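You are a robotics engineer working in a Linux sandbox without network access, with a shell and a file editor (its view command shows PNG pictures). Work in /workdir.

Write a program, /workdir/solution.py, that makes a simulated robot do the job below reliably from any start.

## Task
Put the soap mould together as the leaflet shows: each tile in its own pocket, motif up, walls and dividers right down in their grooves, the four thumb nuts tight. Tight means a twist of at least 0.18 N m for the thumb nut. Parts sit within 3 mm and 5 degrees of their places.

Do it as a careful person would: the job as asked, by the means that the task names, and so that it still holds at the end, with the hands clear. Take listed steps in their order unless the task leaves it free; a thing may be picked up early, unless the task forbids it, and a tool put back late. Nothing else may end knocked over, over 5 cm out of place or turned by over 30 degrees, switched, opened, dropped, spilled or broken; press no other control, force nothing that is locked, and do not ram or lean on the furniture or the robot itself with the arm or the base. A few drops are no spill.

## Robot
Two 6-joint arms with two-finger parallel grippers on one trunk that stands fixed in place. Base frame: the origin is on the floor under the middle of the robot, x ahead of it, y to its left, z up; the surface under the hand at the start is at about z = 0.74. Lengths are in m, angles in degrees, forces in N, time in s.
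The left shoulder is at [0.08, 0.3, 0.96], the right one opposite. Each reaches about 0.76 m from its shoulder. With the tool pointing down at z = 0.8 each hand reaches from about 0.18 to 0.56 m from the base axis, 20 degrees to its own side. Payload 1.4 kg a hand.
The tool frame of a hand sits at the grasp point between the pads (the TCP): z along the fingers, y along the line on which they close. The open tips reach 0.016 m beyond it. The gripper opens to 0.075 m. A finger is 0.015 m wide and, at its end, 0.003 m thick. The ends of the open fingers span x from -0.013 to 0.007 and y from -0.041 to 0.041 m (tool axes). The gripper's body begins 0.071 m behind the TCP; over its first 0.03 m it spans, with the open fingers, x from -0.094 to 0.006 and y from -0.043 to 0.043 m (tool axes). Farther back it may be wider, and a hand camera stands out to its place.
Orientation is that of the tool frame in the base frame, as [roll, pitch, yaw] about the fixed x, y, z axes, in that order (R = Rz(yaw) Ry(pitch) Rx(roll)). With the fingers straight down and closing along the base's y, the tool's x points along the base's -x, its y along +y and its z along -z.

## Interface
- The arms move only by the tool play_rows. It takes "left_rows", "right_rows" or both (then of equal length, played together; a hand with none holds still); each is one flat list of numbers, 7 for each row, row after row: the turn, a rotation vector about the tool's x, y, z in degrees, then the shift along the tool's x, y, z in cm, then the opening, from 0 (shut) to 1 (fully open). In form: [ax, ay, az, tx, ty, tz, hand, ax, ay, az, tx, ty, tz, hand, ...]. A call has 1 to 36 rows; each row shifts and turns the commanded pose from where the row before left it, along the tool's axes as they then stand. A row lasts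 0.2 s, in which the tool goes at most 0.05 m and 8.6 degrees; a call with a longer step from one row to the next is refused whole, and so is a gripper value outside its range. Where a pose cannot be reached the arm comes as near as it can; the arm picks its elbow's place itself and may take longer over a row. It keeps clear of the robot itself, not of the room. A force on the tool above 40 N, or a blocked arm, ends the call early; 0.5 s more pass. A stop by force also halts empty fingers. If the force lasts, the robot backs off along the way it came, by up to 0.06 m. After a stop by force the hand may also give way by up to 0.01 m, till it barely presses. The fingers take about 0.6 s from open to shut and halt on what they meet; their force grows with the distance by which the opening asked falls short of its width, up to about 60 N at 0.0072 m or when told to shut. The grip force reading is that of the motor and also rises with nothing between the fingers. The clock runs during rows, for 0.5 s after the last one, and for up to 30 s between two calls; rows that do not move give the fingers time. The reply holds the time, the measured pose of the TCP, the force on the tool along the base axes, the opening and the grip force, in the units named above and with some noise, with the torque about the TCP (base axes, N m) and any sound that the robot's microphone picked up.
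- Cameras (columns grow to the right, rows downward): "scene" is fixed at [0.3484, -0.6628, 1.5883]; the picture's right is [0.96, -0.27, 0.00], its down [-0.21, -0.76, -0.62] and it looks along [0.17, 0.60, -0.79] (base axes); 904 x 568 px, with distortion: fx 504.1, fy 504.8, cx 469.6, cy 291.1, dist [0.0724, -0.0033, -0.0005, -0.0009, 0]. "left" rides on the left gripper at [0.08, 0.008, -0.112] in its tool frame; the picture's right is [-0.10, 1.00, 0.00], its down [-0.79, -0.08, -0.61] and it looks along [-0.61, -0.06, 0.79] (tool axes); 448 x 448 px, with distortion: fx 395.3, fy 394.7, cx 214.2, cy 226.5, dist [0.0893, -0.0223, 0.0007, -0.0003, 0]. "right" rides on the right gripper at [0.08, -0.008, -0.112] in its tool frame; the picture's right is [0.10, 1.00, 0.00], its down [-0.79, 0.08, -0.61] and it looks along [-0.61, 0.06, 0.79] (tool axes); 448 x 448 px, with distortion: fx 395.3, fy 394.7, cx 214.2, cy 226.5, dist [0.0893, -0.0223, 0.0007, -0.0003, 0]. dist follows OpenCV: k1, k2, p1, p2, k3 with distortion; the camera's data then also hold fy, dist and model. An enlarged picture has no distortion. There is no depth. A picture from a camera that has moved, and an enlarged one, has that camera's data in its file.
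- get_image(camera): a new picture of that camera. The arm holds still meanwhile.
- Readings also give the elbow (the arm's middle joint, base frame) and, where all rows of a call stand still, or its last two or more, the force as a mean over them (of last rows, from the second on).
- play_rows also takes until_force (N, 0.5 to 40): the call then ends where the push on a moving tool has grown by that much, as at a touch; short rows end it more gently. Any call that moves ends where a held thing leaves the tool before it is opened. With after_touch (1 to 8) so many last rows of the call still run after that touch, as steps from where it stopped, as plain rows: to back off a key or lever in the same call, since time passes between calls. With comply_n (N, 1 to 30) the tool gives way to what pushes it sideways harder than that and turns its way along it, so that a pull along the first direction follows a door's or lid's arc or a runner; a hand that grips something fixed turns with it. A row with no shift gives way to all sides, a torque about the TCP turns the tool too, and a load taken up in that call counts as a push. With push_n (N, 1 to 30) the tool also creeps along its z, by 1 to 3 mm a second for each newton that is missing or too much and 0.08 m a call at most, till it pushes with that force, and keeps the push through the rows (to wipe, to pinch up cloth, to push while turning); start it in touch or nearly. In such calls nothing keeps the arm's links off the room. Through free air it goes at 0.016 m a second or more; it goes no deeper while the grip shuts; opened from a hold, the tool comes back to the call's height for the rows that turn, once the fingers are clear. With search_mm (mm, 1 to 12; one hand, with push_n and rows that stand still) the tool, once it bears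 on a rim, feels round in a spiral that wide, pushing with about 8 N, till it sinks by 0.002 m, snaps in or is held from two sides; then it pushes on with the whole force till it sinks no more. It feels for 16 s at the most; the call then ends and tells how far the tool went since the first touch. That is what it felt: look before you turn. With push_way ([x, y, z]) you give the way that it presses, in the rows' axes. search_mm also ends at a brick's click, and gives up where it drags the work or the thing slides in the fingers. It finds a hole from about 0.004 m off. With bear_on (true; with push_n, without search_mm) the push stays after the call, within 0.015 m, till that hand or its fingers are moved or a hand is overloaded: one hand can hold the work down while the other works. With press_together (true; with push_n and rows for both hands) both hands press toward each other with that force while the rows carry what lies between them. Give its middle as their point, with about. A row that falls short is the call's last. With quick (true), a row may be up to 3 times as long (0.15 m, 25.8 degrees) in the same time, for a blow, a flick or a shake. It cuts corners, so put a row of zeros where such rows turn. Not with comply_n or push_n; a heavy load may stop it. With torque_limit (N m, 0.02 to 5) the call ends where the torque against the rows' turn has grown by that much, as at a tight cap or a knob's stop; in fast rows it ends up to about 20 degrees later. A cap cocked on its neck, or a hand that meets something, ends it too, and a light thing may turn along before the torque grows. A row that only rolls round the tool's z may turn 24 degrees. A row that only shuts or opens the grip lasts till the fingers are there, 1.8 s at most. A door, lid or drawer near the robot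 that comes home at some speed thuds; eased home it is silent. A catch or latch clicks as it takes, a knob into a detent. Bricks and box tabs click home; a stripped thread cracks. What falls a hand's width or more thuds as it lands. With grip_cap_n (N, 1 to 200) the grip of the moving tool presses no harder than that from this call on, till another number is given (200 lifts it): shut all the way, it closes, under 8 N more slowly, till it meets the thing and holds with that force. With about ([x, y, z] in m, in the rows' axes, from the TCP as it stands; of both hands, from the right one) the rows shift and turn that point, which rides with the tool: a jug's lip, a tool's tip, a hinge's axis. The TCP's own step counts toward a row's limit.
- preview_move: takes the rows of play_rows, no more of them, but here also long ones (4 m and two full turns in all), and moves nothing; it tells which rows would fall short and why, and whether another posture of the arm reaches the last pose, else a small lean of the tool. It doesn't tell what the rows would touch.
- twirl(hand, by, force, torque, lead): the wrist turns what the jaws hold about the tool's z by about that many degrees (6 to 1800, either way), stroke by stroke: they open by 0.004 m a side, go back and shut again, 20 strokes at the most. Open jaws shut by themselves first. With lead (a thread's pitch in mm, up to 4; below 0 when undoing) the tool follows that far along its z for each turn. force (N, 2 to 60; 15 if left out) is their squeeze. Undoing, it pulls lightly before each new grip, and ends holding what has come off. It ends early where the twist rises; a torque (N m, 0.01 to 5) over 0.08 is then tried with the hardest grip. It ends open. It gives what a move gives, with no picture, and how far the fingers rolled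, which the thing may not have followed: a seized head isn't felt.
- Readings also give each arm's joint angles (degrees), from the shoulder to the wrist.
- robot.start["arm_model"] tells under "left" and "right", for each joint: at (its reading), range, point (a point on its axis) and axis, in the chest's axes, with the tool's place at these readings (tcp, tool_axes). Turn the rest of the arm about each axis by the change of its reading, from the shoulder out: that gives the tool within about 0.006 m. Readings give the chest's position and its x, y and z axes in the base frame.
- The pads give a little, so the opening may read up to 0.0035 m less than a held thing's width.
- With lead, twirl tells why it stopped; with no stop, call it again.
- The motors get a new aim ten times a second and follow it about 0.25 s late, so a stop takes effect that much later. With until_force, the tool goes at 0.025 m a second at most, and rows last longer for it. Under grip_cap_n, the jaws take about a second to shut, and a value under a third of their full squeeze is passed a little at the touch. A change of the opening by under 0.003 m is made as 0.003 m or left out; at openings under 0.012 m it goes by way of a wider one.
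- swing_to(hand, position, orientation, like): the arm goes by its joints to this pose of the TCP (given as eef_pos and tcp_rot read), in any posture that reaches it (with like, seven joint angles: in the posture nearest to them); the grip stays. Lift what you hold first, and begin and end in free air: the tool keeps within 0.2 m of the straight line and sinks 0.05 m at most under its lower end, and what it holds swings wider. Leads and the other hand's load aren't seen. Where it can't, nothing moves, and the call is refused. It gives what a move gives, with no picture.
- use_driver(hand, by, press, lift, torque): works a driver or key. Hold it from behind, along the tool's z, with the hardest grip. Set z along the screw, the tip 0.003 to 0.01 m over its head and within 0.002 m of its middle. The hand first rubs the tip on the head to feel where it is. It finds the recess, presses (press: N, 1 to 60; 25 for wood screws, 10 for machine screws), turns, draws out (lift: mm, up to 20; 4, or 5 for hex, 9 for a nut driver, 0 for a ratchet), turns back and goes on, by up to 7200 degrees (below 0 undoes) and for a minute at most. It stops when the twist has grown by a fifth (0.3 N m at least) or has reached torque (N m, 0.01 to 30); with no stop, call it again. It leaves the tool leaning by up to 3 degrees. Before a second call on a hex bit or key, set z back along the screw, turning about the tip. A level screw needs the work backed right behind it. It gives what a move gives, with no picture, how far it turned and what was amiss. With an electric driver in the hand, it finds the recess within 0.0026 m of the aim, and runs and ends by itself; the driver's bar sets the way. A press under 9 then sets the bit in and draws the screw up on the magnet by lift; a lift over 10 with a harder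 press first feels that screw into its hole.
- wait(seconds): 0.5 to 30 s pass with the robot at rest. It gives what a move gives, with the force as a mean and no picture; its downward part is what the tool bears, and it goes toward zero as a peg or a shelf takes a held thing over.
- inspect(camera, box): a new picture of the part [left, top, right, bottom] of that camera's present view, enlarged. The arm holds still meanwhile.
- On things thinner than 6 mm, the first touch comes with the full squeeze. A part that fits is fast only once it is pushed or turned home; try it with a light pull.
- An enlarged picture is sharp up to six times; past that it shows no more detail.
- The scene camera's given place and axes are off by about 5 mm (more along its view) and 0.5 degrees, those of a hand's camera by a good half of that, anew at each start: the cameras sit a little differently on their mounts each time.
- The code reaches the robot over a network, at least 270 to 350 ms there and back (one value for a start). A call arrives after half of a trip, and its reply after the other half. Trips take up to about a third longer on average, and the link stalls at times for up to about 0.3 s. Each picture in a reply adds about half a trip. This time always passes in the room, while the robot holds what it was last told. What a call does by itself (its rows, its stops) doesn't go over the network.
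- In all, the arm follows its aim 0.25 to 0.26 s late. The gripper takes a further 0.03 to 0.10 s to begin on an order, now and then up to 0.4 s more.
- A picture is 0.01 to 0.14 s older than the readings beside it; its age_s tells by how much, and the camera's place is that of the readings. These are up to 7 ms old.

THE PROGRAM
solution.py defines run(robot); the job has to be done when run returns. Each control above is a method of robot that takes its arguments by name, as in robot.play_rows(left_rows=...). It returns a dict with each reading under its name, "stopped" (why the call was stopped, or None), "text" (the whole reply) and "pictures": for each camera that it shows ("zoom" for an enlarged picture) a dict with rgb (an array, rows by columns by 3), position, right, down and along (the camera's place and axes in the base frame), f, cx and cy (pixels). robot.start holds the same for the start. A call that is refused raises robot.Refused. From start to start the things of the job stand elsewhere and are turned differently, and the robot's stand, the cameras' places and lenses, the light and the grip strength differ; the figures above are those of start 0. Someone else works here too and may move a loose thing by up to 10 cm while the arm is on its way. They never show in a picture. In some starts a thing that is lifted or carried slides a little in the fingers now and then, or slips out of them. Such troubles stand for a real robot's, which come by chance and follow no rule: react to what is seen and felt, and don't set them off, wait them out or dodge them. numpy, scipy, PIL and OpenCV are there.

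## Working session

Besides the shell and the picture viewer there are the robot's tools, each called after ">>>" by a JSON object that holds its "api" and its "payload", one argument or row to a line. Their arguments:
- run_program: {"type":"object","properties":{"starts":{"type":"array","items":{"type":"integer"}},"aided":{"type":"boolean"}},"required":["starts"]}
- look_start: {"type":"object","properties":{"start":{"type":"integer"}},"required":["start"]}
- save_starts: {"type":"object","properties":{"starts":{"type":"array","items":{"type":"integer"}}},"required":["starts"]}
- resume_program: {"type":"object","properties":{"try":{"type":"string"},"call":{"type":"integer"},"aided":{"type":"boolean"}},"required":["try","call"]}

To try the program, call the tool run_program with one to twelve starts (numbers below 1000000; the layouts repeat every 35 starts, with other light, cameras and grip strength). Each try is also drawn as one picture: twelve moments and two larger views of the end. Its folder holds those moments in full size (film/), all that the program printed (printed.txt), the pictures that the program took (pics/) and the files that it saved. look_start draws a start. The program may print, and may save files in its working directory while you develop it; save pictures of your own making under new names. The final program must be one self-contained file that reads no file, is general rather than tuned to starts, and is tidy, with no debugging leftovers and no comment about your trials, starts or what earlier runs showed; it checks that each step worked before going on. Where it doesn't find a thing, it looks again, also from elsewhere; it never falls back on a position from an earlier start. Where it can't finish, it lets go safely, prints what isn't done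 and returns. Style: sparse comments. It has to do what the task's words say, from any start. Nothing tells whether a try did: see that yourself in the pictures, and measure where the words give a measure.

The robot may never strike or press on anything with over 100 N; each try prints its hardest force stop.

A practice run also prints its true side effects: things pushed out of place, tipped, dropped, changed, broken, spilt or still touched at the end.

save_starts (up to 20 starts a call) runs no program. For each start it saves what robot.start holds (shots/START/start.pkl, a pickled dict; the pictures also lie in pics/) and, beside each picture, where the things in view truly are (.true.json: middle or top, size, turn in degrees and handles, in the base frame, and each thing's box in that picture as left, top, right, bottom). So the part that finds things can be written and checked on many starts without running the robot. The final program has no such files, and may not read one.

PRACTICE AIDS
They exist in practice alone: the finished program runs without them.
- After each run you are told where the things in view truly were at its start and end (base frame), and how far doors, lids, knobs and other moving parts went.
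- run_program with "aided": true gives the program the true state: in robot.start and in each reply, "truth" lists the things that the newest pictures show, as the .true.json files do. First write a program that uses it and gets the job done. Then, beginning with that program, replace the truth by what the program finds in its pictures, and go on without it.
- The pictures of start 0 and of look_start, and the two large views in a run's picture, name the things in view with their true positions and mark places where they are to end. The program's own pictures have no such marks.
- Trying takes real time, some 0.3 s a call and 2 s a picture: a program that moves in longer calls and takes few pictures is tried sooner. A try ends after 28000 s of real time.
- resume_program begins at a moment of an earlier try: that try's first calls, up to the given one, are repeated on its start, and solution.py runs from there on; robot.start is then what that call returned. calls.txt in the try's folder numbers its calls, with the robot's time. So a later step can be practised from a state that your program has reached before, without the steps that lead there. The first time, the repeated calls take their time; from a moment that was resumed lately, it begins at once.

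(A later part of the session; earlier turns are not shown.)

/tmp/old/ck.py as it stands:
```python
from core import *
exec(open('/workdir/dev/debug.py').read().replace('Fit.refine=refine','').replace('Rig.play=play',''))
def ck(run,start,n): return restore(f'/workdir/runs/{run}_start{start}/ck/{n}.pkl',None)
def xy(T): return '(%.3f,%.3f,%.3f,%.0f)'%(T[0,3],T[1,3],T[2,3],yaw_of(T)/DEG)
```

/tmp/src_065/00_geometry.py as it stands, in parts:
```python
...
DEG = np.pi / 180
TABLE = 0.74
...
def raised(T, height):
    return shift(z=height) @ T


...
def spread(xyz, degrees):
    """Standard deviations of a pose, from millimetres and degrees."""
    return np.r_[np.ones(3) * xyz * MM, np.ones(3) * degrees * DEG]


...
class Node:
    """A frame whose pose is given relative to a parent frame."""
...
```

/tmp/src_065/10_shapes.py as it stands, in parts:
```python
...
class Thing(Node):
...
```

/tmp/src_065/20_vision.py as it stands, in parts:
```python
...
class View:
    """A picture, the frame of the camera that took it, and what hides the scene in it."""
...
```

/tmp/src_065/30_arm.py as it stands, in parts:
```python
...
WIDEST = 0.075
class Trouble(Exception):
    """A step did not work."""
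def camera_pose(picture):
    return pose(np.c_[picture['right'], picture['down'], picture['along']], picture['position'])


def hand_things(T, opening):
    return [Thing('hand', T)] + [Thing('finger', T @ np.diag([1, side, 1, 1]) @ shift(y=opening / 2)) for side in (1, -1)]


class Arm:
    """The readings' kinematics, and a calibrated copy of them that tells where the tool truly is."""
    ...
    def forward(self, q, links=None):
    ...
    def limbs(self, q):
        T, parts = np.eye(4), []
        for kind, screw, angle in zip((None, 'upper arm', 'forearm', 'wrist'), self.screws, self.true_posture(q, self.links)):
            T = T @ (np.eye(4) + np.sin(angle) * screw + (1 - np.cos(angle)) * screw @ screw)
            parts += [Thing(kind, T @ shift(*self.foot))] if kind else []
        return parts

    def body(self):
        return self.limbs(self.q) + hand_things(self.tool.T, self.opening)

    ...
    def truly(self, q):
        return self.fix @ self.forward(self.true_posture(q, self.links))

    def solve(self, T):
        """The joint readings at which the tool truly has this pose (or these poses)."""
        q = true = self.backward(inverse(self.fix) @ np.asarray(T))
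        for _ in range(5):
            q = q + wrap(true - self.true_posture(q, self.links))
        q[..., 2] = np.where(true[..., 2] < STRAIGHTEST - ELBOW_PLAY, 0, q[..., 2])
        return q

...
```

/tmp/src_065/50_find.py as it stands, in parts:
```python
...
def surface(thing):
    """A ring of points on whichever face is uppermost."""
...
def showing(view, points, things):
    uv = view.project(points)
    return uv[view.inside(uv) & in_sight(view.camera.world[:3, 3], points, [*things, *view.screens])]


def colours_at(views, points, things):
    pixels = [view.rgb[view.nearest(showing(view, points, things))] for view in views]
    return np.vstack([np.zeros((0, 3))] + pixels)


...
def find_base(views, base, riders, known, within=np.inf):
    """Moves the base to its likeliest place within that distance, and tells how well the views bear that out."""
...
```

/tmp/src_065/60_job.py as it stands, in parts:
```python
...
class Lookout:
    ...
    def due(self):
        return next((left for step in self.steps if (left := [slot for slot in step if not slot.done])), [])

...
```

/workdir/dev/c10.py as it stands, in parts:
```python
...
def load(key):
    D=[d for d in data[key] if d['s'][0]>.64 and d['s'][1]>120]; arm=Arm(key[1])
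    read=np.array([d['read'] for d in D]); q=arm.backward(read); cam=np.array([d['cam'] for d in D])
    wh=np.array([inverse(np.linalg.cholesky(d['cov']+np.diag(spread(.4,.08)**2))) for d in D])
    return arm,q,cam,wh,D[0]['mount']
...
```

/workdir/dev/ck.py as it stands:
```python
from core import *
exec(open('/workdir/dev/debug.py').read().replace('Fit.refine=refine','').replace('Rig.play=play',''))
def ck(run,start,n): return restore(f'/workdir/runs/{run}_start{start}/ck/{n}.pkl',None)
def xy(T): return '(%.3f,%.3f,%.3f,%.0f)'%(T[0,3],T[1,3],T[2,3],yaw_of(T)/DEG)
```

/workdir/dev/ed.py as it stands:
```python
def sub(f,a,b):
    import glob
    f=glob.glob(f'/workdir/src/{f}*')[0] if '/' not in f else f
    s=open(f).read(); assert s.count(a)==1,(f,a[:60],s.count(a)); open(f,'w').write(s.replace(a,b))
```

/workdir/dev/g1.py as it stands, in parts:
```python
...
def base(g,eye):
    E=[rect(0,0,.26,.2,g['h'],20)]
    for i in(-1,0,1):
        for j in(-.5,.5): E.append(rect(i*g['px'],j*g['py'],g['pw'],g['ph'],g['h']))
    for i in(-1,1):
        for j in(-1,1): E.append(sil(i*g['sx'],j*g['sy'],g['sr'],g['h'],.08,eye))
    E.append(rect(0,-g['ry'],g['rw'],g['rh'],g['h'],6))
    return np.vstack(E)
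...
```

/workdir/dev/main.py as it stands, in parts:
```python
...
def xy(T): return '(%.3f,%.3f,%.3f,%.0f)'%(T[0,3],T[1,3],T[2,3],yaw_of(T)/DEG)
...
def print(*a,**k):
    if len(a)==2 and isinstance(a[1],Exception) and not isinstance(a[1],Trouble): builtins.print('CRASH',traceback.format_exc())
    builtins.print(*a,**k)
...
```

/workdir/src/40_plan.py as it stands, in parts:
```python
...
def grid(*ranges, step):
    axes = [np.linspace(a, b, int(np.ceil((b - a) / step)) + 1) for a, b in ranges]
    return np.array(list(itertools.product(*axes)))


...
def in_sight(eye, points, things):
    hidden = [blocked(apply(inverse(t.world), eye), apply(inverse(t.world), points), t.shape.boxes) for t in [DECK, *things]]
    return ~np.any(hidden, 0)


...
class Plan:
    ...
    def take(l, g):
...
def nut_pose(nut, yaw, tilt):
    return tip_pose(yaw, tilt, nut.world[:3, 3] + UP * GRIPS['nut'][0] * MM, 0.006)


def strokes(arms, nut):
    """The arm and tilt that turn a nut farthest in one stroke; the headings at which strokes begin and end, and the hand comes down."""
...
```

```bash
cd /workdir && sed -n '/^class Fit/,$p' src/20_vision.py && sed -n '/^class View/,/def project/p' src/20_vision.py && cat dev/ed.py dev/build.py && cd dev && python q62.py 2>&1 | head -12
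```

```text
class Fit:
    """Moves the frames in priors (frame: spread, or a root of its covariance) so that the things match the views."""

    def __init__(self, views, things, priors, others=(), spacing=5.0):
        self.views, self.things, self.others, self.spacing = views, list(things), list(others), spacing
        self.priors = {n: np.diag(p)[:, p > 0] if p.ndim == 1 else p for n, p in priors.items()}
        ends = np.cumsum([0] + [p.shape[1] for p in self.priors.values()])
        self.slices = {n: slice(a, b) for n, a, b in zip(self.priors, ends, ends[1:])}
        self.start = {n: n.T.copy() for n in self.priors}
        self.x = np.zeros(ends[-1])
        self.covariance = np.eye(len(self.x))
        self.edges = []

    def put(self, x):
        self.x = x
        for node, root in self.priors.items():
            node.T = self.start[node] @ from_twist(root @ x[self.slices[node]])

    def undo(self):
        self.put(0 * self.x)

    def collect(self, things=None, views=None):
        edges = [Edges(view, things or self.things, self.things + self.others, self.spacing) for view in views or self.views]
        self.edges = [e for e in edges if len(e.owner)]

    def search(self, nodes=None, things=None, count=4000):
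        """Tries poses from all over the prior, and closes in on the best of them."""
        nodes = nodes or list(self.priors)
        self.collect(things, [view for view in self.views if {*nodes} & {*view.camera.chain()}] if len(nodes) == 1 else None)
        if not self.edges:
            return self
        free = np.zeros(len(self.x), bool)
        for node in nodes:
            free[self.slices[node]] = True
        J = np.vstack([e.locate(self.priors).jacobian.reshape(-1, len(free)) for e in self.edges])[:, free]
        power, axes = np.linalg.eigh(2 * J.T @ J / len(J))
        reach = np.sqrt(np.maximum(power, 1e-9))
        tries = RNG.normal(size=(count, free.sum())) * 1.2 @ axes.T - self.x[free]
        tries[0] = 0
        for blur, keep in ((4.0, 60), (4.0, 40), (2.0, 25), (2.0, 15), (1.0, 8), (1.0, 1))[2 * (reach.max() < 5):]:
            steps = np.zeros((len(tries), len(free)))
            steps[:, free] = tries
            value = sum(e.score(steps, blur) for e in self.edges) - 0.5 * ((self.x + steps) ** 2).sum(1)
            best, open_ = [], np.ones(len(tries), bool)
            while open_.any() and len(best) < keep:
                best.append(tries[np.where(open_, value, -np.inf).argmax()])
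                open_ &= np.linalg.norm((tries - best[-1]) @ axes * reach, axis=1) > 0.5 * blur
            jitter = RNG.normal(size=(len(best), 1500 // len(best), free.sum())) * np.minimum(0.45 * blur / reach, 0.6)
            jitter[:, 0] = 0
            tries = (np.array(best)[:, None] + jitter @ axes.T).reshape(-1, free.sum())
        x = self.x.copy()
        x[free] += best[0]
        self.put(x)
        return self

    def refine(self, reaches=(3.0, 2.0, 1.5)):
        self.collect()
        for reach in reaches if self.edges else ():
            J = np.vstack([np.einsum('ni,nik->nk', e.locate(self.priors).normal, e.jacobian) for e in self.edges])
            offset = np.concatenate([e.measure(reach).offset for e in self.edges])
            trust = np.concatenate([e.weight * e.clear for e in self.edges]) / 0.6 ** 2
            step = np.zeros(len(self.x))
            for _ in range(4):
                w = trust / (1 + ((offset - J @ step) / (0.35 * reach)) ** 2) ** 2
                H = J.T @ (J * w[:, None]) + np.eye(len(step))
                step = np.linalg.solve(H, J.T @ (w * offset) - self.x)
            self.covariance = np.linalg.inv(H)
            self.put(self.x + step)
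        for e in self.edges:
            e.locate({}).measure(1.5)
        return self

    def support(self, *things, view=None):
        """The share of the expected edge points (of these things) that the pictures bear out, and their number."""
        found = total = 0.0
        for e in [e for e in self.edges if view in (None, e.view)]:
            w = e.weight * np.array([not things or t in things for t in e.things])[e.owner]
            found += w @ (np.minimum(e.clear / 0.4, 1) * np.exp(-0.5 * (e.offset / 0.8) ** 2))
            total += w.sum()
        return found / max(total, 1e-9), total

    def error(self, node):
        root, s = self.priors[node], self.slices[node]
        return root @ self.covariance[s, s] @ root.T


class View:
    """A picture, the frame of the camera that took it, and what hides the scene in it."""

    def __init__(self, picture, camera, screens=(), doubt=spread(1.3, 0.22)):
        self.rgb, self.camera, self.screens = picture['rgb'], camera, [DECK, *screens]
        self.f = np.array([picture['f'], picture.get('fy', picture['f'])])
        self.centre = np.array([picture['cx'], picture['cy']])
        self.dist = picture.get('dist')
        self.size = np.array(self.rgb.shape[1::-1])
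        self.free = np.ones(self.rgb.shape[:2], np.uint8)
        tone = cv2.GaussianBlur(100 * np.log(self.rgb + np.float32(60)), (0, 0), 0.8)
        self.slopes = [cv2.Sobel(tone, cv2.CV_32F, *d, scale=16).astype(np.int16) for d in ((1, 0), (0, 1))]
        self.doubt = doubt

    def frozen(self):
        self.camera = Node(self.camera.world)
        return self

    def pixels(self, X):
        x = X[..., :2] / np.maximum(X[..., 2:], 1e-3)
        if self.dist is not None:
            k1, k2, p1, p2 = self.dist[:4]
            r = np.minimum((x * x).sum(-1, keepdims=True), 2.0)
            x = x * (1 + k1 * r + k2 * r * r + 2 * x @ np.array([[p2], [p1]])) + r * (p2, p1)
        return x * self.f + self.centre

    def project(self, points):
def sub(f,a,b):
    import glob
    f=glob.glob(f'/workdir/src/{f}*')[0] if '/' not in f else f
    s=open(f).read(); assert s.count(a)==1,(f,a[:60],s.count(a)); open(f,'w').write(s.replace(a,b))
import glob,sys
def source(extra=()):
    return ''.join(open(f).read() for f in sorted(glob.glob('/workdir/src/*.py')))+''.join('\n'+open(f).read() for f in extra)
if __name__=='__main__':
    open('/workdir/solution.py','w').write(source(sys.argv[1:]).rstrip()+'\n')
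[-0.45  0.84  1.63]
10 [(80, np.float64(0.16)), (60, np.float64(0.33)), (40, np.float64(0.25)), (15, np.float64(0.26)), (-10, np.float64(0.35)), (-40, np.float64(0.51))]
45 [(80, np.float64(0.48)), (60, np.float64(0.41)), (40, np.float64(0.31)), (15, np.float64(0.23)), (-10, np.float64(0.29)), (-40, np.float64(0.53))]
-40 0.84 (0.455,-0.012,0.740,-96) 8
60 0.00 (0.219,0.257,0.740,-4) 3
40 0.00 (0.219,0.259,0.740,-4) 3
-10 0.00 (0.218,0.244,0.740,-4) 4
15 0.00 (0.219,0.258,0.740,-4) 3
80 0.00 (0.219,0.257,0.740,-4) 3
all layouts
0 [ 0.35 -0.66  1.59] [np.float64(1.0), np.float64(1.0)]; 1 [0.15 0.39 1.7 ] [np.float64(1.0), np.float64(1.0)]; 2 [ 0.22 -0.66  1.58] [np.float64(1.0), np.float64(0.89)]; 3 [ 0.29 -0.6   1.74] [np.float64(1.0), np.float64(1.0)]; 4 [0.14 0.74 1.51] [np.float64(1.0), np.float64(0.96)]; 5 [-0.04 -0.82  1.44] [np.float64(0.99), np.float64(0.95)]; 6 [-0.13 -0.88  1.44] [np.float64(0.94), np.float64(0.89)]; 7 [0.05 0.17 2.23] [np.float64(1.0), np.float64(1.0)]; 8 [ 0.09 -0.8   1.65] [np.float64(1.0), np.float64(0.9)]; 9 [ 0.08 -0.8   1.58] [np.float64(1.0), np.float64(0.94)]; 10 [0.14 0.18 1.91] [np.float64(1.0), np.float64(1.0)]; 11 [0.42 0.83 1.52] [np.float64(1.0), np.float64(0.98)]; 12 [0.07 0.67 1.44] [np.float64(0.95), np.float64(0.93)]; 13 [0.24 0.67 1.7 ] [np.float64(1.0), np.float64(0.97)]; 14 [-0.02  0.67  2.01] [np.float64(1.0), np.float64(1.0)]; 15 [0.35 0.8  1.4 ] [np.float64(1.0), np.float64(1.0)]; 16 [ 0.06 -0.8   1.6 ] [np.float64(1.0), np.float64(0.92)]; 17 [0.37 0.66 1.64] [np.float64(1.0), np.float64(1.0)]; 18 [ 0.03 -0.63  2.03] [np.float64(1.0), np.float64(1.0)]; 19 [0.02 0.83 1.22] [np.float64(1.0), np.float64(1.0)]; 20 [-0.11  1.36  1.76] [np.float64(1.0), np.float64(0.99)]; 21 [0.33 0.82 1.49] [np.float64(1.0), np.float64(0.99)];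 22 [-0.42  0.86  2.19] [np.float64(0.74), np.float64(0.89)]; 23 [-0.28  0.63  1.87] [np.float64(0.72), np.float64(0.96)]; 24 [0.19 0.8  1.43] [np.float64(1.0), np.float64(0.99)]; 25 [0.2  0.57 1.68] [np.float64(1.0), np.float64(0.99)]; 26 [0.34 0.83 1.46] [np.float64(1.0), np.float64(0.99)]; 27 [ 0.28 -0.08  1.89] [np.float64(1.0), np.float64(1.0)]; 28 [0.05 1.13 1.61] [np.float64(1.0), np.float64(0.99)]; 29 [0.28 0.65 1.64] [np.float64(1.0), np.float64(0.97)]; 30 [0.09 0.77 1.42] [np.float64(0.99), np.float64(0.98)]; 31 [-0.52  0.75  2.06] [np.float64(0.63), np.float64(0.89)]; 32 [0.04 1.13 1.69] [np.float64(1.0), np.float64(0.99)]; 33 [-0.46  1.04  2.02] [np.float64(0.64), np.float64(0.62)]; 34 [0.11 0.73 1.51] [np.float64(1.0), np.float64(0.95)]; 
```

```bash
cd /workdir && cp -r src /tmp/src_065b && cat > /tmp/e1.py <<'EOF'
from ed import sub
sub('60','''        """Finds the base in the scene camera's picture, moving the arms if they hide it."""
        rig, best = self.rig, (0, None)
''','''        """Finds the base in the scene camera's pictures, moving the arm that hides it."""
        rig, best, views = self.rig, (0, None), []
''')
sub('60','''            view = View(picture, Node(camera_pose(picture)), rig.left.body() + rig.right.body(), spread((3, 3, 12), 0.3))
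            value = find_base([view], self.base, [], []) * len(showing(view, surface(self.base), [])) / 24
''','''            camera = views[0].camera if views else Node(camera_pose(picture))
            views.append(View(picture, camera, rig.left.body() + rig.right.body(), spread((3, 3, 12), 0.3)))
            value = find_base(views, self.base, [], []) * min(len(colours_at(views, surface(self.base), [])) / 24, 1)
''')
sub('60','''        if best[0] < 0.4:
            raise Trouble('the base is nowhere to be seen')
        self.base.T, self.things''','''        if best[0] < 0.25:
            raise Trouble('the base is nowhere to be seen')
        self.base.T, self.things''')
sub('50','''        shown = max(len(showing(view, surface(base), [])) for view in views)
''','''        shown = len(colours_at(views, surface(base), []))
''')
sub('50','if len(views) == 1 else [thing], count=800','if len(cameras) == 1 else [thing], count=800')
EOF
PYTHONPATH=dev python /tmp/e1.py && cat > dev/q63.py <<'EOF'
from replay import *
d='/workdir/runs/065_start255'
def pic(f):
    p=json.load(open(f[:-3]+'json')); p['rgb']=cv2.imread(f)[...,::-1].copy(); return p
L,R=Arm('left'),Arm('right')
S=camera_pose(pic(d+'/pics/000_scene.png')); print(S[:3,3])
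points=grid((0.32, 0.68), (-0.17, 0.17), (TABLE, TABLE), step=0.04)
rest=lambda o,l: np.array([-o,l,104-l,76,90,-2*max(o-40,0)])*DEG
seen=lambda q: in_sight(S[:3,3],points,L.limbs(q)+hand_things(L.truly(q),WIDEST)).mean()
order=sorted((40, 60, 80, 15, -10, -40), key=lambda a: abs(a - 40) / 400 - seen(rest(a,10)))
views=[]; b=Thing('base',np.eye(4))
for o,f in zip(order,sorted(glob.glob(d+'/pics/*zoom.png'))):
    for a,q in ((L,rest(o,10)),(R,rest(40,10))): a.q=q; a.opening=WIDEST; a.take(a.forward(q))
    p=pic(f); views.append(View(p,views[0].camera if views else Node(camera_pose(p)),L.body()+R.body(),spread((3,3,12),.3)))
    t=time.time(); v=find_base(views,b,[],[]); print(o,'%.2f'%v,xy(b.T),len(colours_at(views,surface(b),[])),'%.1fs'%(time.time()-t))
EOF
cd dev && python q63.py; grep -m3 -i "base" ../runs/065_start255/*.txt | head
```

```text
[-0.45  0.84  1.63]
-40 0.84 (0.455,-0.012,0.740,-96) 8 0.9s
60 0.84 (0.455,-0.012,0.740,-96) 8 1.2s
40 0.83 (0.467,-0.014,0.740,-96) 10 1.2s
-10 0.85 (0.455,-0.012,0.740,-96) 10 1.5s
15 0.85 (0.455,-0.012,0.740,-96) 10 2.4s
80 0.84 (0.455,-0.012,0.740,-96) 10 2.5s
../runs/065_start255/printed.txt:[4 3s] > spot_base
../runs/065_start255/printed.txt:[17 26s] !! in spot_base the base is nowhere to be seen
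../runs/065_start255/printed.txt:Trouble: the base is nowhere to be seen
```

```bash
cd /workdir && cat dev/debug.py && grep -n -E '^\[(6[3-9][0-9]|7[0-2][0-9]) ' runs/065_start256/printed.txt | cut -c1-260 | head -90
```

```text
# ======== development only
import pickle, time, os, traceback
np.set_printoptions(precision=2, suppress=True, linewidth=170)
DBG = dict(calls=0, fits=0, t0=time.time())
def say(*a): print(f"[{DBG['calls']} {time.time()-DBG['t0']:.0f}s]", *a, flush=True)
def tw(T): return to_twist(T)*[1e3,1e3,1e3,57.3,57.3,57.3]
class Tap:
    def __init__(s, robot): s._r=robot; s.start=robot.start; s.Refused=robot.Refused; s.truth={}
    def __getattr__(s, name):
        def call(**k):
            r=getattr(s._r,name)(**k); DBG['calls']+=1
            if r.get('stopped'): say('STOPPED',name,r['stopped'])
            if name=='play_rows':
                L=[l for l in r['text'].split('\n') if l.strip() and not l.startswith(('left_','right_','chest','truth','t:'))]
                key=''.join(c for c in ' '.join(L) if not c.isdigit() and c not in '.-')
                DBG.setdefault('texts',{}); DBG['texts'][key]=DBG['texts'].get(key,0)+1
                if DBG['texts'][key]<=2 or any(w in key for w in('short','sound','thud','clear')): say('TEXT',L)
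            if 'truth' in r: DBG['truth']=r['truth']
            return r
        return call
def overlay(view,edges):
    im=view.rgb[...,::-1].copy()
    for e in edges:
        if e.view is not view: continue
        for u,c,o in zip(e.uv,e.clear,e.offset):
            x,y=np.round(u).astype(int)
            if x>=0 and y>=0: im[y:y+2,x:x+2]=(255,0,255) if c>.2 and abs(o)<1 else (255,255,0)
    return im
_refine=Fit.refine
def refine(self,*a,**k):
    _refine(self,*a,**k)
    import sys
    who=sys._getframe(1).f_code.co_name
    if who in DBG.get('quiet',()): return self
    DBG['fits']+=1; os.makedirs('fits',exist_ok=True)
    cv2.imwrite(f"fits/{DBG['calls']:04d}_{who}.jpg",np.hstack([cv2.resize(overlay(v,self.edges),None,fx=448/v.rgb.shape[0],fy=448/v.rgb.shape[0]) for v in self.views]))
    moved={n:tw(inverse(self.start[n])@n.T) for n in self.priors}
    main=[t for t in self.things if t in self.priors and (t.parent is None or not isinstance(t.parent,Thing))][:3]
    say(' fit',who,'%.2f/%d'%self.support(),'|'.join(f"{t.name} %.2f/%d {moved[t].round(1)}"%self.support(t) for t in main),*[moved[n].round(1) for n in moved if not isinstance(n,Thing)])
    return self
Fit.refine=refine
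_play=Rig.play
def play(self,paths,**o):
    r=_play(self,paths,**o)
    if 'torque_limit' in o or o.get('grip_cap_n')==12:
        for arm in paths: say('  twist',*o.values(),self.reply[arm.name+'_moment'],'w %.1f'%(arm.opening*1e3),self.reply[arm.name+'_finger_force'])
    if 'push_n' in o or DBG.get('verbose'):
        for arm,p in paths.items(): say('  play',arm.name,len(p),'pos',arm.tool.T[:3,3]*1e3,'off',(arm.read[:3,3]-p[-1][:3,3])*1e3,(rotvec(arm.read[:3,:3]@p[-1][:3,:3].T)/DEG).round(1),'F',self.reply[arm.name+'_ft_force'],'w %.1f'%(arm.opening*1e3))
    return r
Rig.play=play
def truth_things(truth):
    out=[]
    for t in truth:
        n=t['name']; kind={'mould base':'base','clamp bar':'bar','thumb nut':'nut'}.get(n,'tile' if 'tile' in n else n)
        out.append(Thing(kind,flat(*t['centre'][:2],t['foot_top_z'][0],(t['yaw']+90*(kind=='tile'))*DEG),n.split()[0] if kind=='tile' else kind))
    return out
def checkpoint(job):
    r=job.rig.robot; job.rig.robot=None; rep=job.rig.reply; job.rig.reply=None
    os.makedirs('ck',exist_ok=True); open(f"ck/{DBG['calls']}.pkl",'wb').write(dumps(job)); job.rig.robot=r; job.rig.reply=rep
import io
class _P(pickle.Pickler):
    def persistent_id(s,o):
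        if isinstance(o,type) and o.__name__ in globals() and globals()[o.__name__] is o: return ('c',o.__name__)
        if isinstance(o,Shape): return ('s',[k for k,v in SHAPES.items() if v is o][0])
    def reducer_override(s,o):
        if not isinstance(o,type) and type(o).__name__ in globals() and globals()[type(o).__name__] is type(o) and hasattr(o,'__dict__'):
            import copyreg; return copyreg._reconstructor,(type(o),object,None),o.__dict__
        return NotImplemented
class _U(pickle.Unpickler):
    def persistent_load(s,p): return globals()[p[1]] if p[0]=='c' else SHAPES[p[1]]
def dumps(o): b=io.BytesIO(); _P(b).dump(o); return b.getvalue()
def restore(path,robot):
    job=_U(open(path,'rb')).load(); job.rig.robot=robot
    for t in [job.base,job.rack]+job.parts: t.__dict__.setdefault('fallen',0)
    DBG['calls']=int(os.path.basename(path)[:-4])
    DECK.T = shift(*np.mean([apply(arm.links[0], arm.foot) - arm.foot for arm in job.rig.arms], 0)[:2], TABLE)
    if robot is not None and 'left_eef_pos' in robot.start: job.rig.update(robot.start)
    return job

def resume(robot):
    import glob
    t=robot.start['t'] if 't' in robot.start else float(robot.start['text'].split('t: ')[1].split()[0])
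    if t==0: return None
    best=[]
    for f in glob.glob('/workdir/runs/*/ck/*.pkl'):
        n=int(os.path.basename(f)[:-4]); c=os.path.dirname(f)+'/../calls.txt'
        if not os.path.exists(c): continue
        for l in open(c):
            w=l.split()
            if w and w[0]==str(n) and abs(float(w[1])-t)<0.06: best.append(f)
    f=sorted(best)[-1]; job=restore(f,robot); say('resumed',f); return job
377:[633 1133s] > place left slot nut (-0.104,0.084,0.086,120)
378:[637 1147s]  fit watch 0.82/742 nut 0.72/92 [ 1.1  0.4  0.8  0.2 -0.7 -0. ]|base 0.48/8 [-1.1  1.4  0.   0.   0.  -0.2] [ 1.5  2.6  1.3 -0.5  0.3  0.2] [-1.1 -2.6 -0.5  0.3 -0.2 -0. ]
379:[640 1151s]  fit watch 0.84/755 nut 0.66/94 [-1.  -0.3  1.  -0.3  0.7  0. ]|base 0.51/4 [-0.1  0.1  0.   0.   0.   0.2] [-0.2  0.1  0.4 -0.   0.  -0. ] [-0.   0.  -0.4 -0.1  0.   0.2]
380:[640 1151s]    misfit [-0.6  0.1  9.6  0.1  0.4  0.7] xy 0.6 z 9.6..9.6
381:[643 1160s]  fit watch 0.84/755 nut 0.73/95 [ 0.5  0.1 -0.6 -0.1  0.4  0. ]|base 0.04/1 [-0.1 -0.3  0.   0.   0.  -0. ] [-0.3 -0.3 -0.2 -0.   0.  -0.1] [ 0.2  0.3 -0.2  0.   0.1  0. ]
382:[643 1160s]    misfit [-0.6 -0.7  0.3 -0.3  0.8 -0.3] xy 0.7 z 0.3..0.3
383:[644 1165s]    misfit [-0.4 -2.   2.3 -0.3  0.7 -0.3] xy 2.0 z 2.3..2.3
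384:[647 1169s]  fit watch 0.84/727 base 0.05/1 [ 0.1  0.1  0.   0.   0.  -0.1] [-0.2  0.2 -1.  -0.   0.  -0.1] [ 0.1 -0.1 -0.2  0.1  0.   0.1]
385:[647 1169s]    misfit [ 0.2 -0.5 -0.   0.1 -0.7  0. ] xy 0.5 z -0.0..-0.0
386:[647 1169s] > tighten slot nut
387:[650 1173s]  fit follow_nut 0.81/407 base 0.00/0 [1.4 3.3 0.  0.  0.  0.2] [ 0.2  0.2  0.9 -0.2  0.2  0.1]
388:[652 1188s]   twist True 12 [0.07, 0.08, 0.02] w 23.9 11.7
389:[654 1192s]  fit follow_nut 0.82/423 base 0.00/0 [-0.7 -2.9  0.   0.   0.  -0.3] [-0.1 -0.2 -0.4  0.   0.1 -0. ]
390:[656 1198s] !! in tighten the fingers do not get round the nut
392:[656 1198s] > recover
393:[658 1205s] TEXT ['left hand out of reach, approached as far as the arm can: row 1 (row 1: joint 4 at its end (1 is at the shoulder); short by 0.008 m and 1.0 degrees)', "left joints allow a turn about the tool's z of: [0.0, -10.0]"]
394:[659 1208s] > search
395:[660 1209s] TEXT ['left hand out of reach, approached as far as the arm can: row 1 (row 1: joint 4 at its end (1 is at the shoulder); short by 0.012 m and 1.0 degrees)', "left joints allow a turn about the tool's z of: [0.0, -10.0]"]
396:[661 1213s] TEXT ['right hand out of reach, approached as far as the arm can: row 28 (row 28: the arm would meet the other arm; short by 0.031 m and 6.0 degrees)', "right joints allow a turn about the tool's z of: [0.0, -10.0]", 'the right forearm leant on
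397:[661 1213s] !! in search the arms are in each other's way
399:[661 1213s] > recover
400:[662 1214s] TEXT ['right hand out of reach, approached as far as the arm can: row 1 (row 1: the arm would meet the other arm; short by 0.017 m and 0.0 degrees)', "left joints allow a turn about the tool's z of: [20.0, -10.0]", "right joints allow a turn ab
401:[662 1214s] !! in recover the arms are in each other's way
403:[662 1214s] > recover
404:[663 1215s] TEXT ['right hand out of reach, approached as far as the arm can: row 2 (row 2: the arm would meet the other arm; short by 0.006 m and 0.0 degrees)', "left joints allow a turn about the tool's z of: [0.0, -10.0]", "right joints allow a turn abo
405:[663 1215s] !! in recover the arms are in each other's way
407:[663 1215s] > recover
408:[664 1215s] TEXT ['right hand out of reach, approached as far as the arm can: row 1 (row 1: the arm would meet the other arm; short by 0.015 m and 0.0 degrees)', "left joints allow a turn about the tool's z of: [0.0, -10.0]", "right joints allow a turn abo
409:[664 1215s] !! in recover the arms are in each other's way
411:[664 1215s] > recover
412:[665 1216s] TEXT ['right hand out of reach, approached as far as the arm can: row 1 (row 1: the arm would meet the other arm; short by 0.016 m and 0.0 degrees)', "left joints allow a turn about the tool's z of: [0.0, -10.0]", "right joints allow a turn abo
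413:[665 1216s] !! in recover the arms are in each other's way
415:[665 1216s] > recover
416:[666 1216s] TEXT ['right hand out of reach, approached as far as the arm can: row 1 (row 1: the arm would meet the other arm; short by 0.016 m and 0.0 degrees)', "left joints allow a turn about the tool's z of: [0.0, -10.0]", "right joints allow a turn abo
417:[666 1216s] !! in recover the arms are in each other's way
419:[666 1216s] > recover
420:[667 1217s] TEXT ['right hand out of reach, approached as far as the arm can: row 1 (row 1: the arm would meet the other arm; short by 0.016 m and 0.0 degrees)', "left joints allow a turn about the tool's z of: [0.0, -10.0]", "right joints allow a turn abo
421:[667 1217s] !! in recover the arms are in each other's way
423:[667 1217s] > recover
424:[668 1217s] TEXT ['right hand out of reach, approached as far as the arm can: row 1 (row 1: the arm would meet the other arm; short by 0.018 m and 0.0 degrees)', "left joints allow a turn about the tool's z of: [0.0, -10.0]", "right joints allow a turn abo
425:[668 1217s] !! in recover the arms are in each other's way
427:[668 1217s] > recover
428:[669 1218s] TEXT ['right hand out of reach, approached as far as the arm can: row 1 (row 1: the arm would meet the other arm; short by 0.017 m and 0.0 degrees)', "left joints allow a turn about the tool's z of: [0.0, -10.0]", "right joints allow a turn abo
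429:[669 1218s] !! in recover the arms are in each other's way
431:[669 1218s] > recover
432:[670 1218s] TEXT ['right hand out of reach, approached as far as the arm can: row 1 (row 1: the arm would meet the other arm; short by 0.016 m and 0.0 degrees)', "left joints allow a turn about the tool's z of: [0.0, -10.0]", "right joints allow a turn abo
433:[670 1218s] !! in recover the arms are in each other's way
435:[670 1218s] > recover
436:[671 1219s] TEXT ['right hand out of reach, approached as far as the arm can: row 1 (row 1: the arm would meet the other arm; short by 0.016 m and 0.0 degrees)', "left joints allow a turn about the tool's z of: [0.0, -10.0]", "right joints allow a turn abo
437:[671 1219s] !! in recover the arms are in each other's way
439:[671 1219s] > recover
440:[672 1219s] TEXT ['right hand out of reach, approached as far as the arm can: row 1 (row 1: the arm would meet the other arm; short by 0.017 m and 0.0 degrees)', "left joints allow a turn about the tool's z of: [0.0, -10.0]", "right joints allow a turn abo
441:[672 1219s] !! in recover the arms are in each other's way
443:[672 1219s] > recover
444:[673 1220s] TEXT ['right hand out of reach, approached as far as the arm can: row 1 (row 1: the arm would meet the other arm; short by 0.017 m and 0.0 degrees)', "left joints allow a turn about the tool's z of: [0.0, -10.0]", "right joints allow a turn abo
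445:[673 1220s] !! in recover the arms are in each other's way
447:[673 1220s] > recover
448:[674 1220s] TEXT ['right hand out of reach, approached as far as the arm can: row 1 (row 1: the arm would meet the other arm; short by 0.016 m and 0.0 degrees)', "left joints allow a turn about the tool's z of: [0.0, -10.0]", "right joints allow a turn abo
449:[674 1220s] !! in recover the arms are in each other's way
451:[674 1220s] > recover
452:[675 1221s] TEXT ['right hand out of reach, approached as far as the arm can: row 1 (row 1: the arm would meet the other arm; short by 0.017 m and 0.0 degrees)', "left joints allow a turn about the tool's z of: [0.0, -10.0]", "right joints allow a turn abo
453:[675 1221s] !! in recover the arms are in each other's way
455:[675 1221s] > recover
456:[676 1222s] TEXT ['right hand out of reach, approached as far as the arm can: row 1 (row 1: the arm would meet the other arm; short by 0.017 m and 0.0 degrees)', "left joints allow a turn about the tool's z of: [0.0, -10.0]", "right joints allow a turn abo
457:[676 1222s] !! in recover the arms are in each other's way
460:[676 1222s] END 15 done; MB 249 cpu 165
```

```bash
cd /workdir && sed -n '648,664p' runs/065_start256/calls.txt | cut -c1-300; ls runs/065_start256/ | head -20; ls runs/065_start256/ck | sort -n | tail -4; cd dev && cat ck.py && cat > q64.py <<'EOF'
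from ck import *
j=ck('065',256,647)
slot=[s for s in j.due() if s.part][0]; nut=slot.part; nut.handled+=1
print(xy(nut.world),xy(j.base.world))
arm,tilt,first,last,entry=strokes(j.rig.arms,nut)
print(arm.name,np.degrees([tilt,first,last,entry]))
for y in np.linspace(first,last,8):
    print('%.0f'%np.degrees(y),[np.degrees(arm.solve(raised(nut_pose(nut,y,tilt),h))).round(0) for h in (0,0.012,0.03)])
EOF
python q64.py
```

```text
648 1139.6 s play_rows
649 1141.2 s play_rows
650 1141.5 s get_image
651 1143.6 s play_rows
652 1148.8 s play_rows
653 1152.0 s play_rows
654 1152.3 s get_image
655 1153.8 s play_rows
656 1154.9 s play_rows
657 1156.2 s play_rows
658 1157.2 s play_rows
659 1158.2 s play_rows
660 1160.4 s play_rows
661 1167.0 s play_rows
662 1168.0 s play_rows
663 1169.3 s play_rows
664 1170.3 s play_rows
calls.txt
ck
film
film.png
fits
pics
printed.txt
solution.py
601.pkl
621.pkl
633.pkl
647.pkl
from core import *
exec(open('/workdir/dev/debug.py').read().replace('Fit.refine=refine','').replace('Rig.play=play',''))
def ck(run,start,n): return restore(f'/workdir/runs/{run}_start{start}/ck/{n}.pkl',None)
def xy(T): return '(%.3f,%.3f,%.3f,%.0f)'%(T[0,3],T[1,3],T[2,3],yaw_of(T)/DEG)
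(0.522,0.094,0.826,34) (0.447,-0.016,0.740,-86)
left [  15.     80.96 -129.04   68.96]
81 [array([ 25.,  60.,  41.,  77., 105., 107.]), array([ 25.,  61.,  36.,  80., 105., 107.]), array([ 25.,  71.,   0.,  94., 105., 107.])]
51 [array([ 25.,  54.,  53.,  63., 105.,  76.]), array([ 25.,  54.,  50.,  66., 105.,  76.]), array([ 25.,  55.,  44.,  71., 105.,  76.])]
21 [array([ 25.,  51.,  60.,  53., 101.,  45.]), array([ 25.,  50.,  58.,  55., 101.,  45.]), array([ 25.,  50.,  54.,  59., 101.,  45.])]
-9 [array([25., 49., 64., 47., 94., 15.]), array([25., 48., 62., 49., 94., 15.]), array([25., 48., 58., 53., 94., 15.])]
-39 [array([ 24.,  49.,  64.,  47.,  87., -14.]), array([ 24.,  48.,  62.,  49.,  87., -14.]), array([ 24.,  48.,  58.,  53.,  87., -14.])]
-69 [array([ 24.,  51.,  60.,  52.,  80., -43.]), array([ 24.,  50.,  58.,  55.,  80., -43.]), array([ 24.,  50.,  54.,  59.,  80., -43.])]
-99 [array([ 24.,  54.,  53.,  63.,  76., -74.]), array([ 24.,  54.,  50.,  66.,  76., -74.]), array([ 24.,  55.,  44.,  70.,  76., -74.])]
-129 [array([  24.,   60.,   41.,   76.,   76., -105.]), array([  24.,   61.,   37.,   80.,   76., -105.]), array([  24.,   70.,    0.,   94.,   76., -105.])]
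```

```bash
cd /workdir && grep -c '> tighten' runs/0{55,56,58,63,65}_*/printed.txt | awk -F: '{s+=$2} END {print s}'; grep -H '!! in tighten' runs/0{55,56,58,63,65}_*/printed.txt; echo; grep -h '^Trouble' runs/0{55,56,58,63,65}_*/printed.txt | sed 's/[0-9.]\+/N/g' | cut -c1-90 | sort | uniq -c | sort -rn | head -50
```

```text
188
runs/056_start221/printed.txt:[600 1608s] !! in tighten the left arm cannot reach there
runs/056_start221/printed.txt:[612 1657s] !! in tighten the left arm cannot reach there
runs/056_start221/printed.txt:[625 1702s] !! in tighten the left arm cannot reach there
runs/056_start221/printed.txt:[638 1747s] !! in tighten the left arm cannot reach there
runs/056_start225/printed.txt:[1859 5353s] !! in tighten the mould is not where it was
runs/056_start225/printed.txt:[1870 5381s] !! in tighten the mould is not where it was
runs/056_start225/printed.txt:[1881 5403s] !! in tighten the mould is not where it was
runs/056_start225/printed.txt:[1900 5448s] !! in tighten the mould is not where it was
runs/056_start225/printed.txt:[1911 5471s] !! in tighten the mould is not where it was
runs/056_start225/printed.txt:[1922 5492s] !! in tighten the mould is not where it was
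runs/056_start225/printed.txt:[1933 5515s] !! in tighten the mould is not where it was
runs/056_start225/printed.txt:[1944 5538s] !! in tighten the mould is not where it was
runs/058_start230/printed.txt:[845 1730s] !! in tighten the nut is not on its stud
runs/063_start247/printed.txt:[768 1692s] !! in tighten the nut is not on its stud
runs/063_start249/printed.txt:[824 1943s] !! in tighten the left arm cannot reach there
runs/065_start256/printed.txt:[656 1198s] !! in tighten the fingers do not get round the nut

     16 Trouble: the arms are in each other's way
     16 Trouble: stopped in row N (right hand): the force on the tool passed its limit at N N (the
     16 Trouble: no hand can bring the nut to its place
     11 Trouble: the left arm cannot reach there
     11 Trouble: the bar is not where it was
      9 Trouble: the rack is not where it was
      8 Trouble: the mould is not where it was
      8 Trouble: the long divider does not go home
      8 Trouble: the cross divider does not sit right
      8 Trouble: no hand can bring the long wall to its place
      7 Trouble: the nut slipped out of the fingers
      7 Trouble: the end wall does not go home
      5 Trouble: the long wall does not go home
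      5 Trouble: the end wall is not where it should be
      4 Trouble: the right arm cannot reach there
      4 Trouble: the blue slipped out of the fingers
      4 Trouble: the base is nowhere to be seen
      4 Trouble: the base is not where it should be
      3 Trouble: the purple is not where it was
      3 Trouble: the orange is not where it was
      3 Trouble: the nut is not where it was
      3 Trouble: the nut is not where it should be
      3 Trouble: the long wall does not sit right
      3 Trouble: the fingers missed the long divider
      3 Trouble: the fingers missed a stud
      3 Trouble: the end wall does not sit right
      3 Trouble: the cross divider does not go home
      2 Trouble: the nut is not where it seemed to be
      2 Trouble: the nut is not on its stud
      2 Trouble: the long wall slipped out of the fingers
      2 Trouble: the long divider does not sit right
      2 Trouble: the hand does not get down to the cross divider
      2 Trouble: the end wall slipped out of the fingers
      2 Trouble: stopped in row N (right hand): the held thing left the tool; the commanded pose i
      2 Trouble: stopped in row N (left hand): the force on the tool passed its limit at N N (the 
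      1 Trouble: the yellow slipped out of the fingers
      1 Trouble: the yellow is not where it was
      1 Trouble: the teal slipped out of the fingers
      1 Trouble: the purple slipped out of the fingers
      1 Trouble: the purple does not sit right
      1 Trouble: the pink slipped out of the fingers
      1 Trouble: the pink is not where it was
      1 Trouble: the orange slipped out of the fingers
      1 Trouble: the long divider is not where it was
      1 Trouble: the hand does not get down to the nut
      1 Trouble: the hand does not get down to the end wall
      1 Trouble: the fingers missed the blue
      1 Trouble: the fingers do not get round the nut
      1 Trouble: the cross divider slipped out of the fingers
      1 Trouble: the cross divider is not where it was
```

```bash
cd /workdir && grep -H -o 'hand out of reach[^)]*)[^)]*)\?' runs/0{48,52,55,56,58,63,65}_*/printed.txt | grep -v 065_start256 | cut -c1-230 | head -30
```

```text
runs/048_start156/printed.txt:hand out of reach, approached as far as the arm can: row 13 (row 13: the arm would meet the robot's body; short by 0.003 m and 3.0 degrees)", "right joints allow a turn about the tool's z of: [40.0, 0
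runs/052_start205/printed.txt:hand out of reach, approached as far as the arm can: row 18 (row 18: the arm would meet the robot's body; short by 0.004 m and 6.0 degrees)", "left joints allow a turn about the tool's z of: [100.0, 0
runs/052_start205/printed.txt:hand out of reach, approached as far as the arm can: row 1 (row 1: the arm would meet the robot's body; short by 0.008 m and 6.0 degrees)", "left joints allow a turn about the tool's z of: [100.0, 0.0
runs/056_start226/printed.txt:hand out of reach, approached as far as the arm can: row 1 (row 1: joint 4 at its end (1 is at the shoulder); short by 0.008 m and 0.0 degrees)
runs/056_start226/printed.txt:hand out of reach, approached as far as the arm can: row 1 (row 1: joint 4 at its end (1 is at the shoulder); short by 0.008 m and 0.0 degrees)
runs/058_start236/printed.txt:hand out of reach, approached as far as the arm can: row 1 (row 1: the arm can't take that pose from this posture; short by 0.0 m and 3.0 degrees)", "right joints allow a turn about the tool's z of: [
runs/063_start240/printed.txt:hand out of reach, approached as far as the arm can: row 21 (row 21: the arm would meet the robot's body; short by 0.007 m and 7.0 degrees)", "right joints allow a turn about the tool's z of: [200.0, 
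runs/063_start241/printed.txt:hand out of reach, approached as far as the arm can: row 2 (row 2: joint 4 at its end (1 is at the shoulder); short by 0.007 m and 0.0 degrees)
runs/063_start244/printed.txt:hand out of reach, approached as far as the arm can: row 15 (row 15: the arm would meet the robot's body; short by 0.008 m and 5.0 degrees)", "left joints allow a turn about the tool's z of: [100.0, 0
runs/063_start247/printed.txt:hand out of reach, approached as far as the arm can: row 27 (row 27: the arm would meet the robot's body; short by 0.007 m and 7.0 degrees)", "right joints allow a turn about the tool's z of: [60.0, 0
runs/065_start252/printed.txt:hand out of reach, approached as far as the arm can: row 15 (row 15: the arm would meet the robot's body; short by 0.009 m and 3.0 degrees)", "right joints allow a turn about the tool's z of: [130.0, 
runs/065_start257/printed.txt:hand out of reach, approached as far as the arm can: row 1 (row 1: joint 4 at its end (1 is at the shoulder); short by 0.009 m and 0.0 degrees)
runs/065_start257/printed.txt:hand out of reach, approached as far as the arm can: row 1 (row 1: joint 4 at its end (1 is at the shoulder); short by 0.006 m and 0.0 degrees)
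runs/065_start257/printed.txt:hand out of reach, approached as far as the arm can: row 1 (row 1: joint 4 at its end (1 is at the shoulder); short by 0.011 m and 1.0 degrees)
runs/065_start257/printed.txt:hand out of reach, approached as far as the arm can: row 1 (row 1: joint 4 at its end (1 is at the shoulder); short by 0.007 m and 0.0 degrees)
runs/065_start257/printed.txt:hand out of reach, approached as far as the arm can: row 1 (row 1: joint 4 at its end (1 is at the shoulder); short by 0.013 m and 1.0 degrees)
runs/065_start259/printed.txt:hand out of reach, approached as far as the arm can: row 36 (row 36: the arm would meet the robot's body; short by 0.01 m and 0.0 degrees)", "right joints allow a turn about the tool's z of: [210.0, -
```

```bash
cd /workdir && for r in 065_start257 056_start226 063_start241; do echo == $r; grep -n -E -B4 -A3 'joint 4 at' runs/$r/printed.txt | cut -c1-150; done | head -80
```

```text
== 065_start257
251-[498 984s]  fit watch 0.72/1072 end wall 0.63/114 [-0.6  0.4  3.2 -0.2  2.7 -0.1]|base 0.63/323 [0.4 0.7 0.  0.  0.  0.1] [-0.5 -0.6 -0.4 -0.  -0.
252-[498 984s]    misfit [ 2.3 -0.5 47.5  0.3 -7.2 -0.2] xy 3.0 z 37.6..57.4
253-[501 992s]  fit watch 0.73/1023 end wall 0.61/110 [ 1.7 -0.4 -2.1  0.2 -2.3 -0.1]|base 0.64/321 [-0.1 -0.4  0.   0.   0.  -0.1] [ 0.1  0.2  0.2  0
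254-[501 992s]    misfit [ 4.5  0.4 41.7  0.3 -7.9 -0.1] xy 5.2 z 30.9..52.6
255:[502 996s] TEXT ['left hand out of reach, approached as far as the arm can: row 1 (row 1: joint 4 at its end (1 is at the shoulder); short by 0.00
256-[504 1001s]  fit watch 0.74/1079 end wall 0.68/138 [-0.6  0.4  1.8  0.2  1.8 -0.1]|base 0.64/325 [ 0.1 -0.1  0.   0.   0.  -0. ] [-0.2 -0.1  0.9  
257-[504 1001s]    misfit [ 2.8  0.2 46.3  0.4 -6.1 -0.2] xy 3.3 z 37.9..54.7
258:[505 1005s] TEXT ['left hand out of reach, approached as far as the arm can: row 1 (row 1: joint 4 at its end (1 is at the shoulder); short by 0.0
259-[507 1009s]  fit watch 0.73/1104 end wall 0.62/113 [-2.1  0.4  3.  -0.2  3.  -0.1]|base 0.63/330 [-0.4  0.1  0.   0.   0.   0. ] [ 0.   0.3 -0.1  
260-[507 1009s]    misfit [-1.  -0.5 54.9  0.2 -3.2 -0.3] xy 1.1 z 50.5..59.2
261:[508 1012s] TEXT ['left hand out of reach, approached as far as the arm can: row 1 (row 1: joint 4 at its end (1 is at the shoulder); short by 0.0
262-[510 1016s]  fit watch 0.71/1188 end wall 0.63/112 [ 0.4 -0.1 -0.1  0.  -0.7  0. ]|base 0.62/333 [-0.1 -0.5  0.   0.   0.  -0. ] [ 0.6  0.2  0.2  
263-[510 1016s]    misfit [-2.8 -1.2 62.4  1.  -3.5 -0.2] xy 3.0 z 57.5..67.3
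264-[510 1016s] !! in place the end wall does not go home
265-Trouble: the end wall does not go home
266-[510 1016s] > recover
267:[513 1024s] TEXT ['left hand out of reach, approached as far as the arm can: row 1 (row 1: joint 4 at its end (1 is at the shoulder); short by 0.0
268:[514 1026s] TEXT ['left hand out of reach, approached as far as the arm can: row 1 (row 1: joint 4 at its end (1 is at the shoulder); short by 0.0
269-[514 1026s] > put_down left (0.344,0.240,0.740,80) 
270-[517 1047s]  fit watch 0.60/59 end wall 0.60/59 [-0.6 -0.1  0.9  0.1 -4.6 -0.1]
271-[522 1053s]  fit sight 0.78/144 end wall 0.78/144 [ 0.  -0.5  0.   0.   0.   2. ] [-0.7  0.1  1.8  0.  -0.1  0. ]
== 056_start226
301-[592 1819s]  fit watch 0.77/1092 end wall 0.73/142 [ 0.8 -0.1 -0.1 -0.  -0.8 -0. ]|base 0.76/336 [-0.1 -0.6  0.   0.   0.   0.1] [-0.5 -0.1  1.   
302-[592 1819s]    misfit [ 4.2  1.6 41.5 -0.3 -6.4 -0.3] xy 4.7 z 32.7..50.3
303-[595 1831s]  fit watch 0.76/1108 end wall 0.73/138 [-0.1  0.1  0.1  0.1  0.1 -0. ]|base 0.72/348 [ 0.2  0.4  0.   0.   0.  -0. ] [ 0.3  0.3  0.1 -
304-[595 1831s]    misfit [-2.1 -0.2 44.2 -0.5 -4.2  0.1] xy 2.3 z 38.4..49.9
305:[596 1835s] TEXT ['left hand out of reach, approached as far as the arm can: row 1 (row 1: joint 4 at its end (1 is at the shoulder); short by 0.0
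306-[598 1838s]  fit watch 0.78/1157 end wall 0.81/185 [ 0.2  0.6 -0.2  0.1 -0.3 -0.4]|base 0.74/349 [-0.2  0.1  0.   0.   0.  -0. ] [-0.  -0.   1.   
307-[598 1838s]    misfit [-2.4 -0.5 44.7 -0.4 -4.4 -0.3] xy 2.7 z 38.7..50.8
308-[598 1838s] !! in place the end wall does not go home
309-Trouble: the end wall does not go home
310-[598 1838s] > recover
311:[600 1845s] TEXT ['left hand out of reach, approached as far as the arm can: row 1 (row 1: joint 4 at its end (1 is at the shoulder); short by 0.0
312-[600 1845s] > put_down left (0.359,0.263,0.740,-10) 
313-[602 1866s]  fit watch 0.79/65 end wall 0.79/65 [-0.4 -0.6  1.2  0.2  0.2  0.2]
314-[607 1874s]  fit sight 0.83/186 rack 0.72/19 [0.  0.7 0.  0.  0.  0.5]|end wall 0.84/104 [-3.  -1.   0.   0.   0.  -0.4]|end wall 0.84/62 [0.5 0.7
== 063_start241
371-[700 1537s]    misfit [-0.4 -0.7 43.9 -0.1  4.8  0.2] xy 1.0 z 37.3..50.4
372-[700 1537s] !! in place the cross divider does not go home
373-Trouble: the cross divider does not go home
374-[700 1537s] > recover
375:[702 1555s] TEXT ['left hand out of reach, approached as far as the arm can: row 2 (row 2: joint 4 at its end (1 is at the shoulder); short by 0.0
376-[702 1556s] > put_down left (0.407,0.178,0.740,142) 
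377-[704 1565s]  fit watch 0.91/53 cross divider 0.91/53 [ 0.7  0.  -0.3 -0.1  0.1 -0. ]
378-[709 1570s]  fit sight 0.74/270 base 0.97/31 [-0.  -0.6  0.   0.   0.   0.3]|nut 0.58/54 [-0.8 -0.   0.   0.   0.  -0. ]|rack 0.72/76 [0.  0.8 0. 
```

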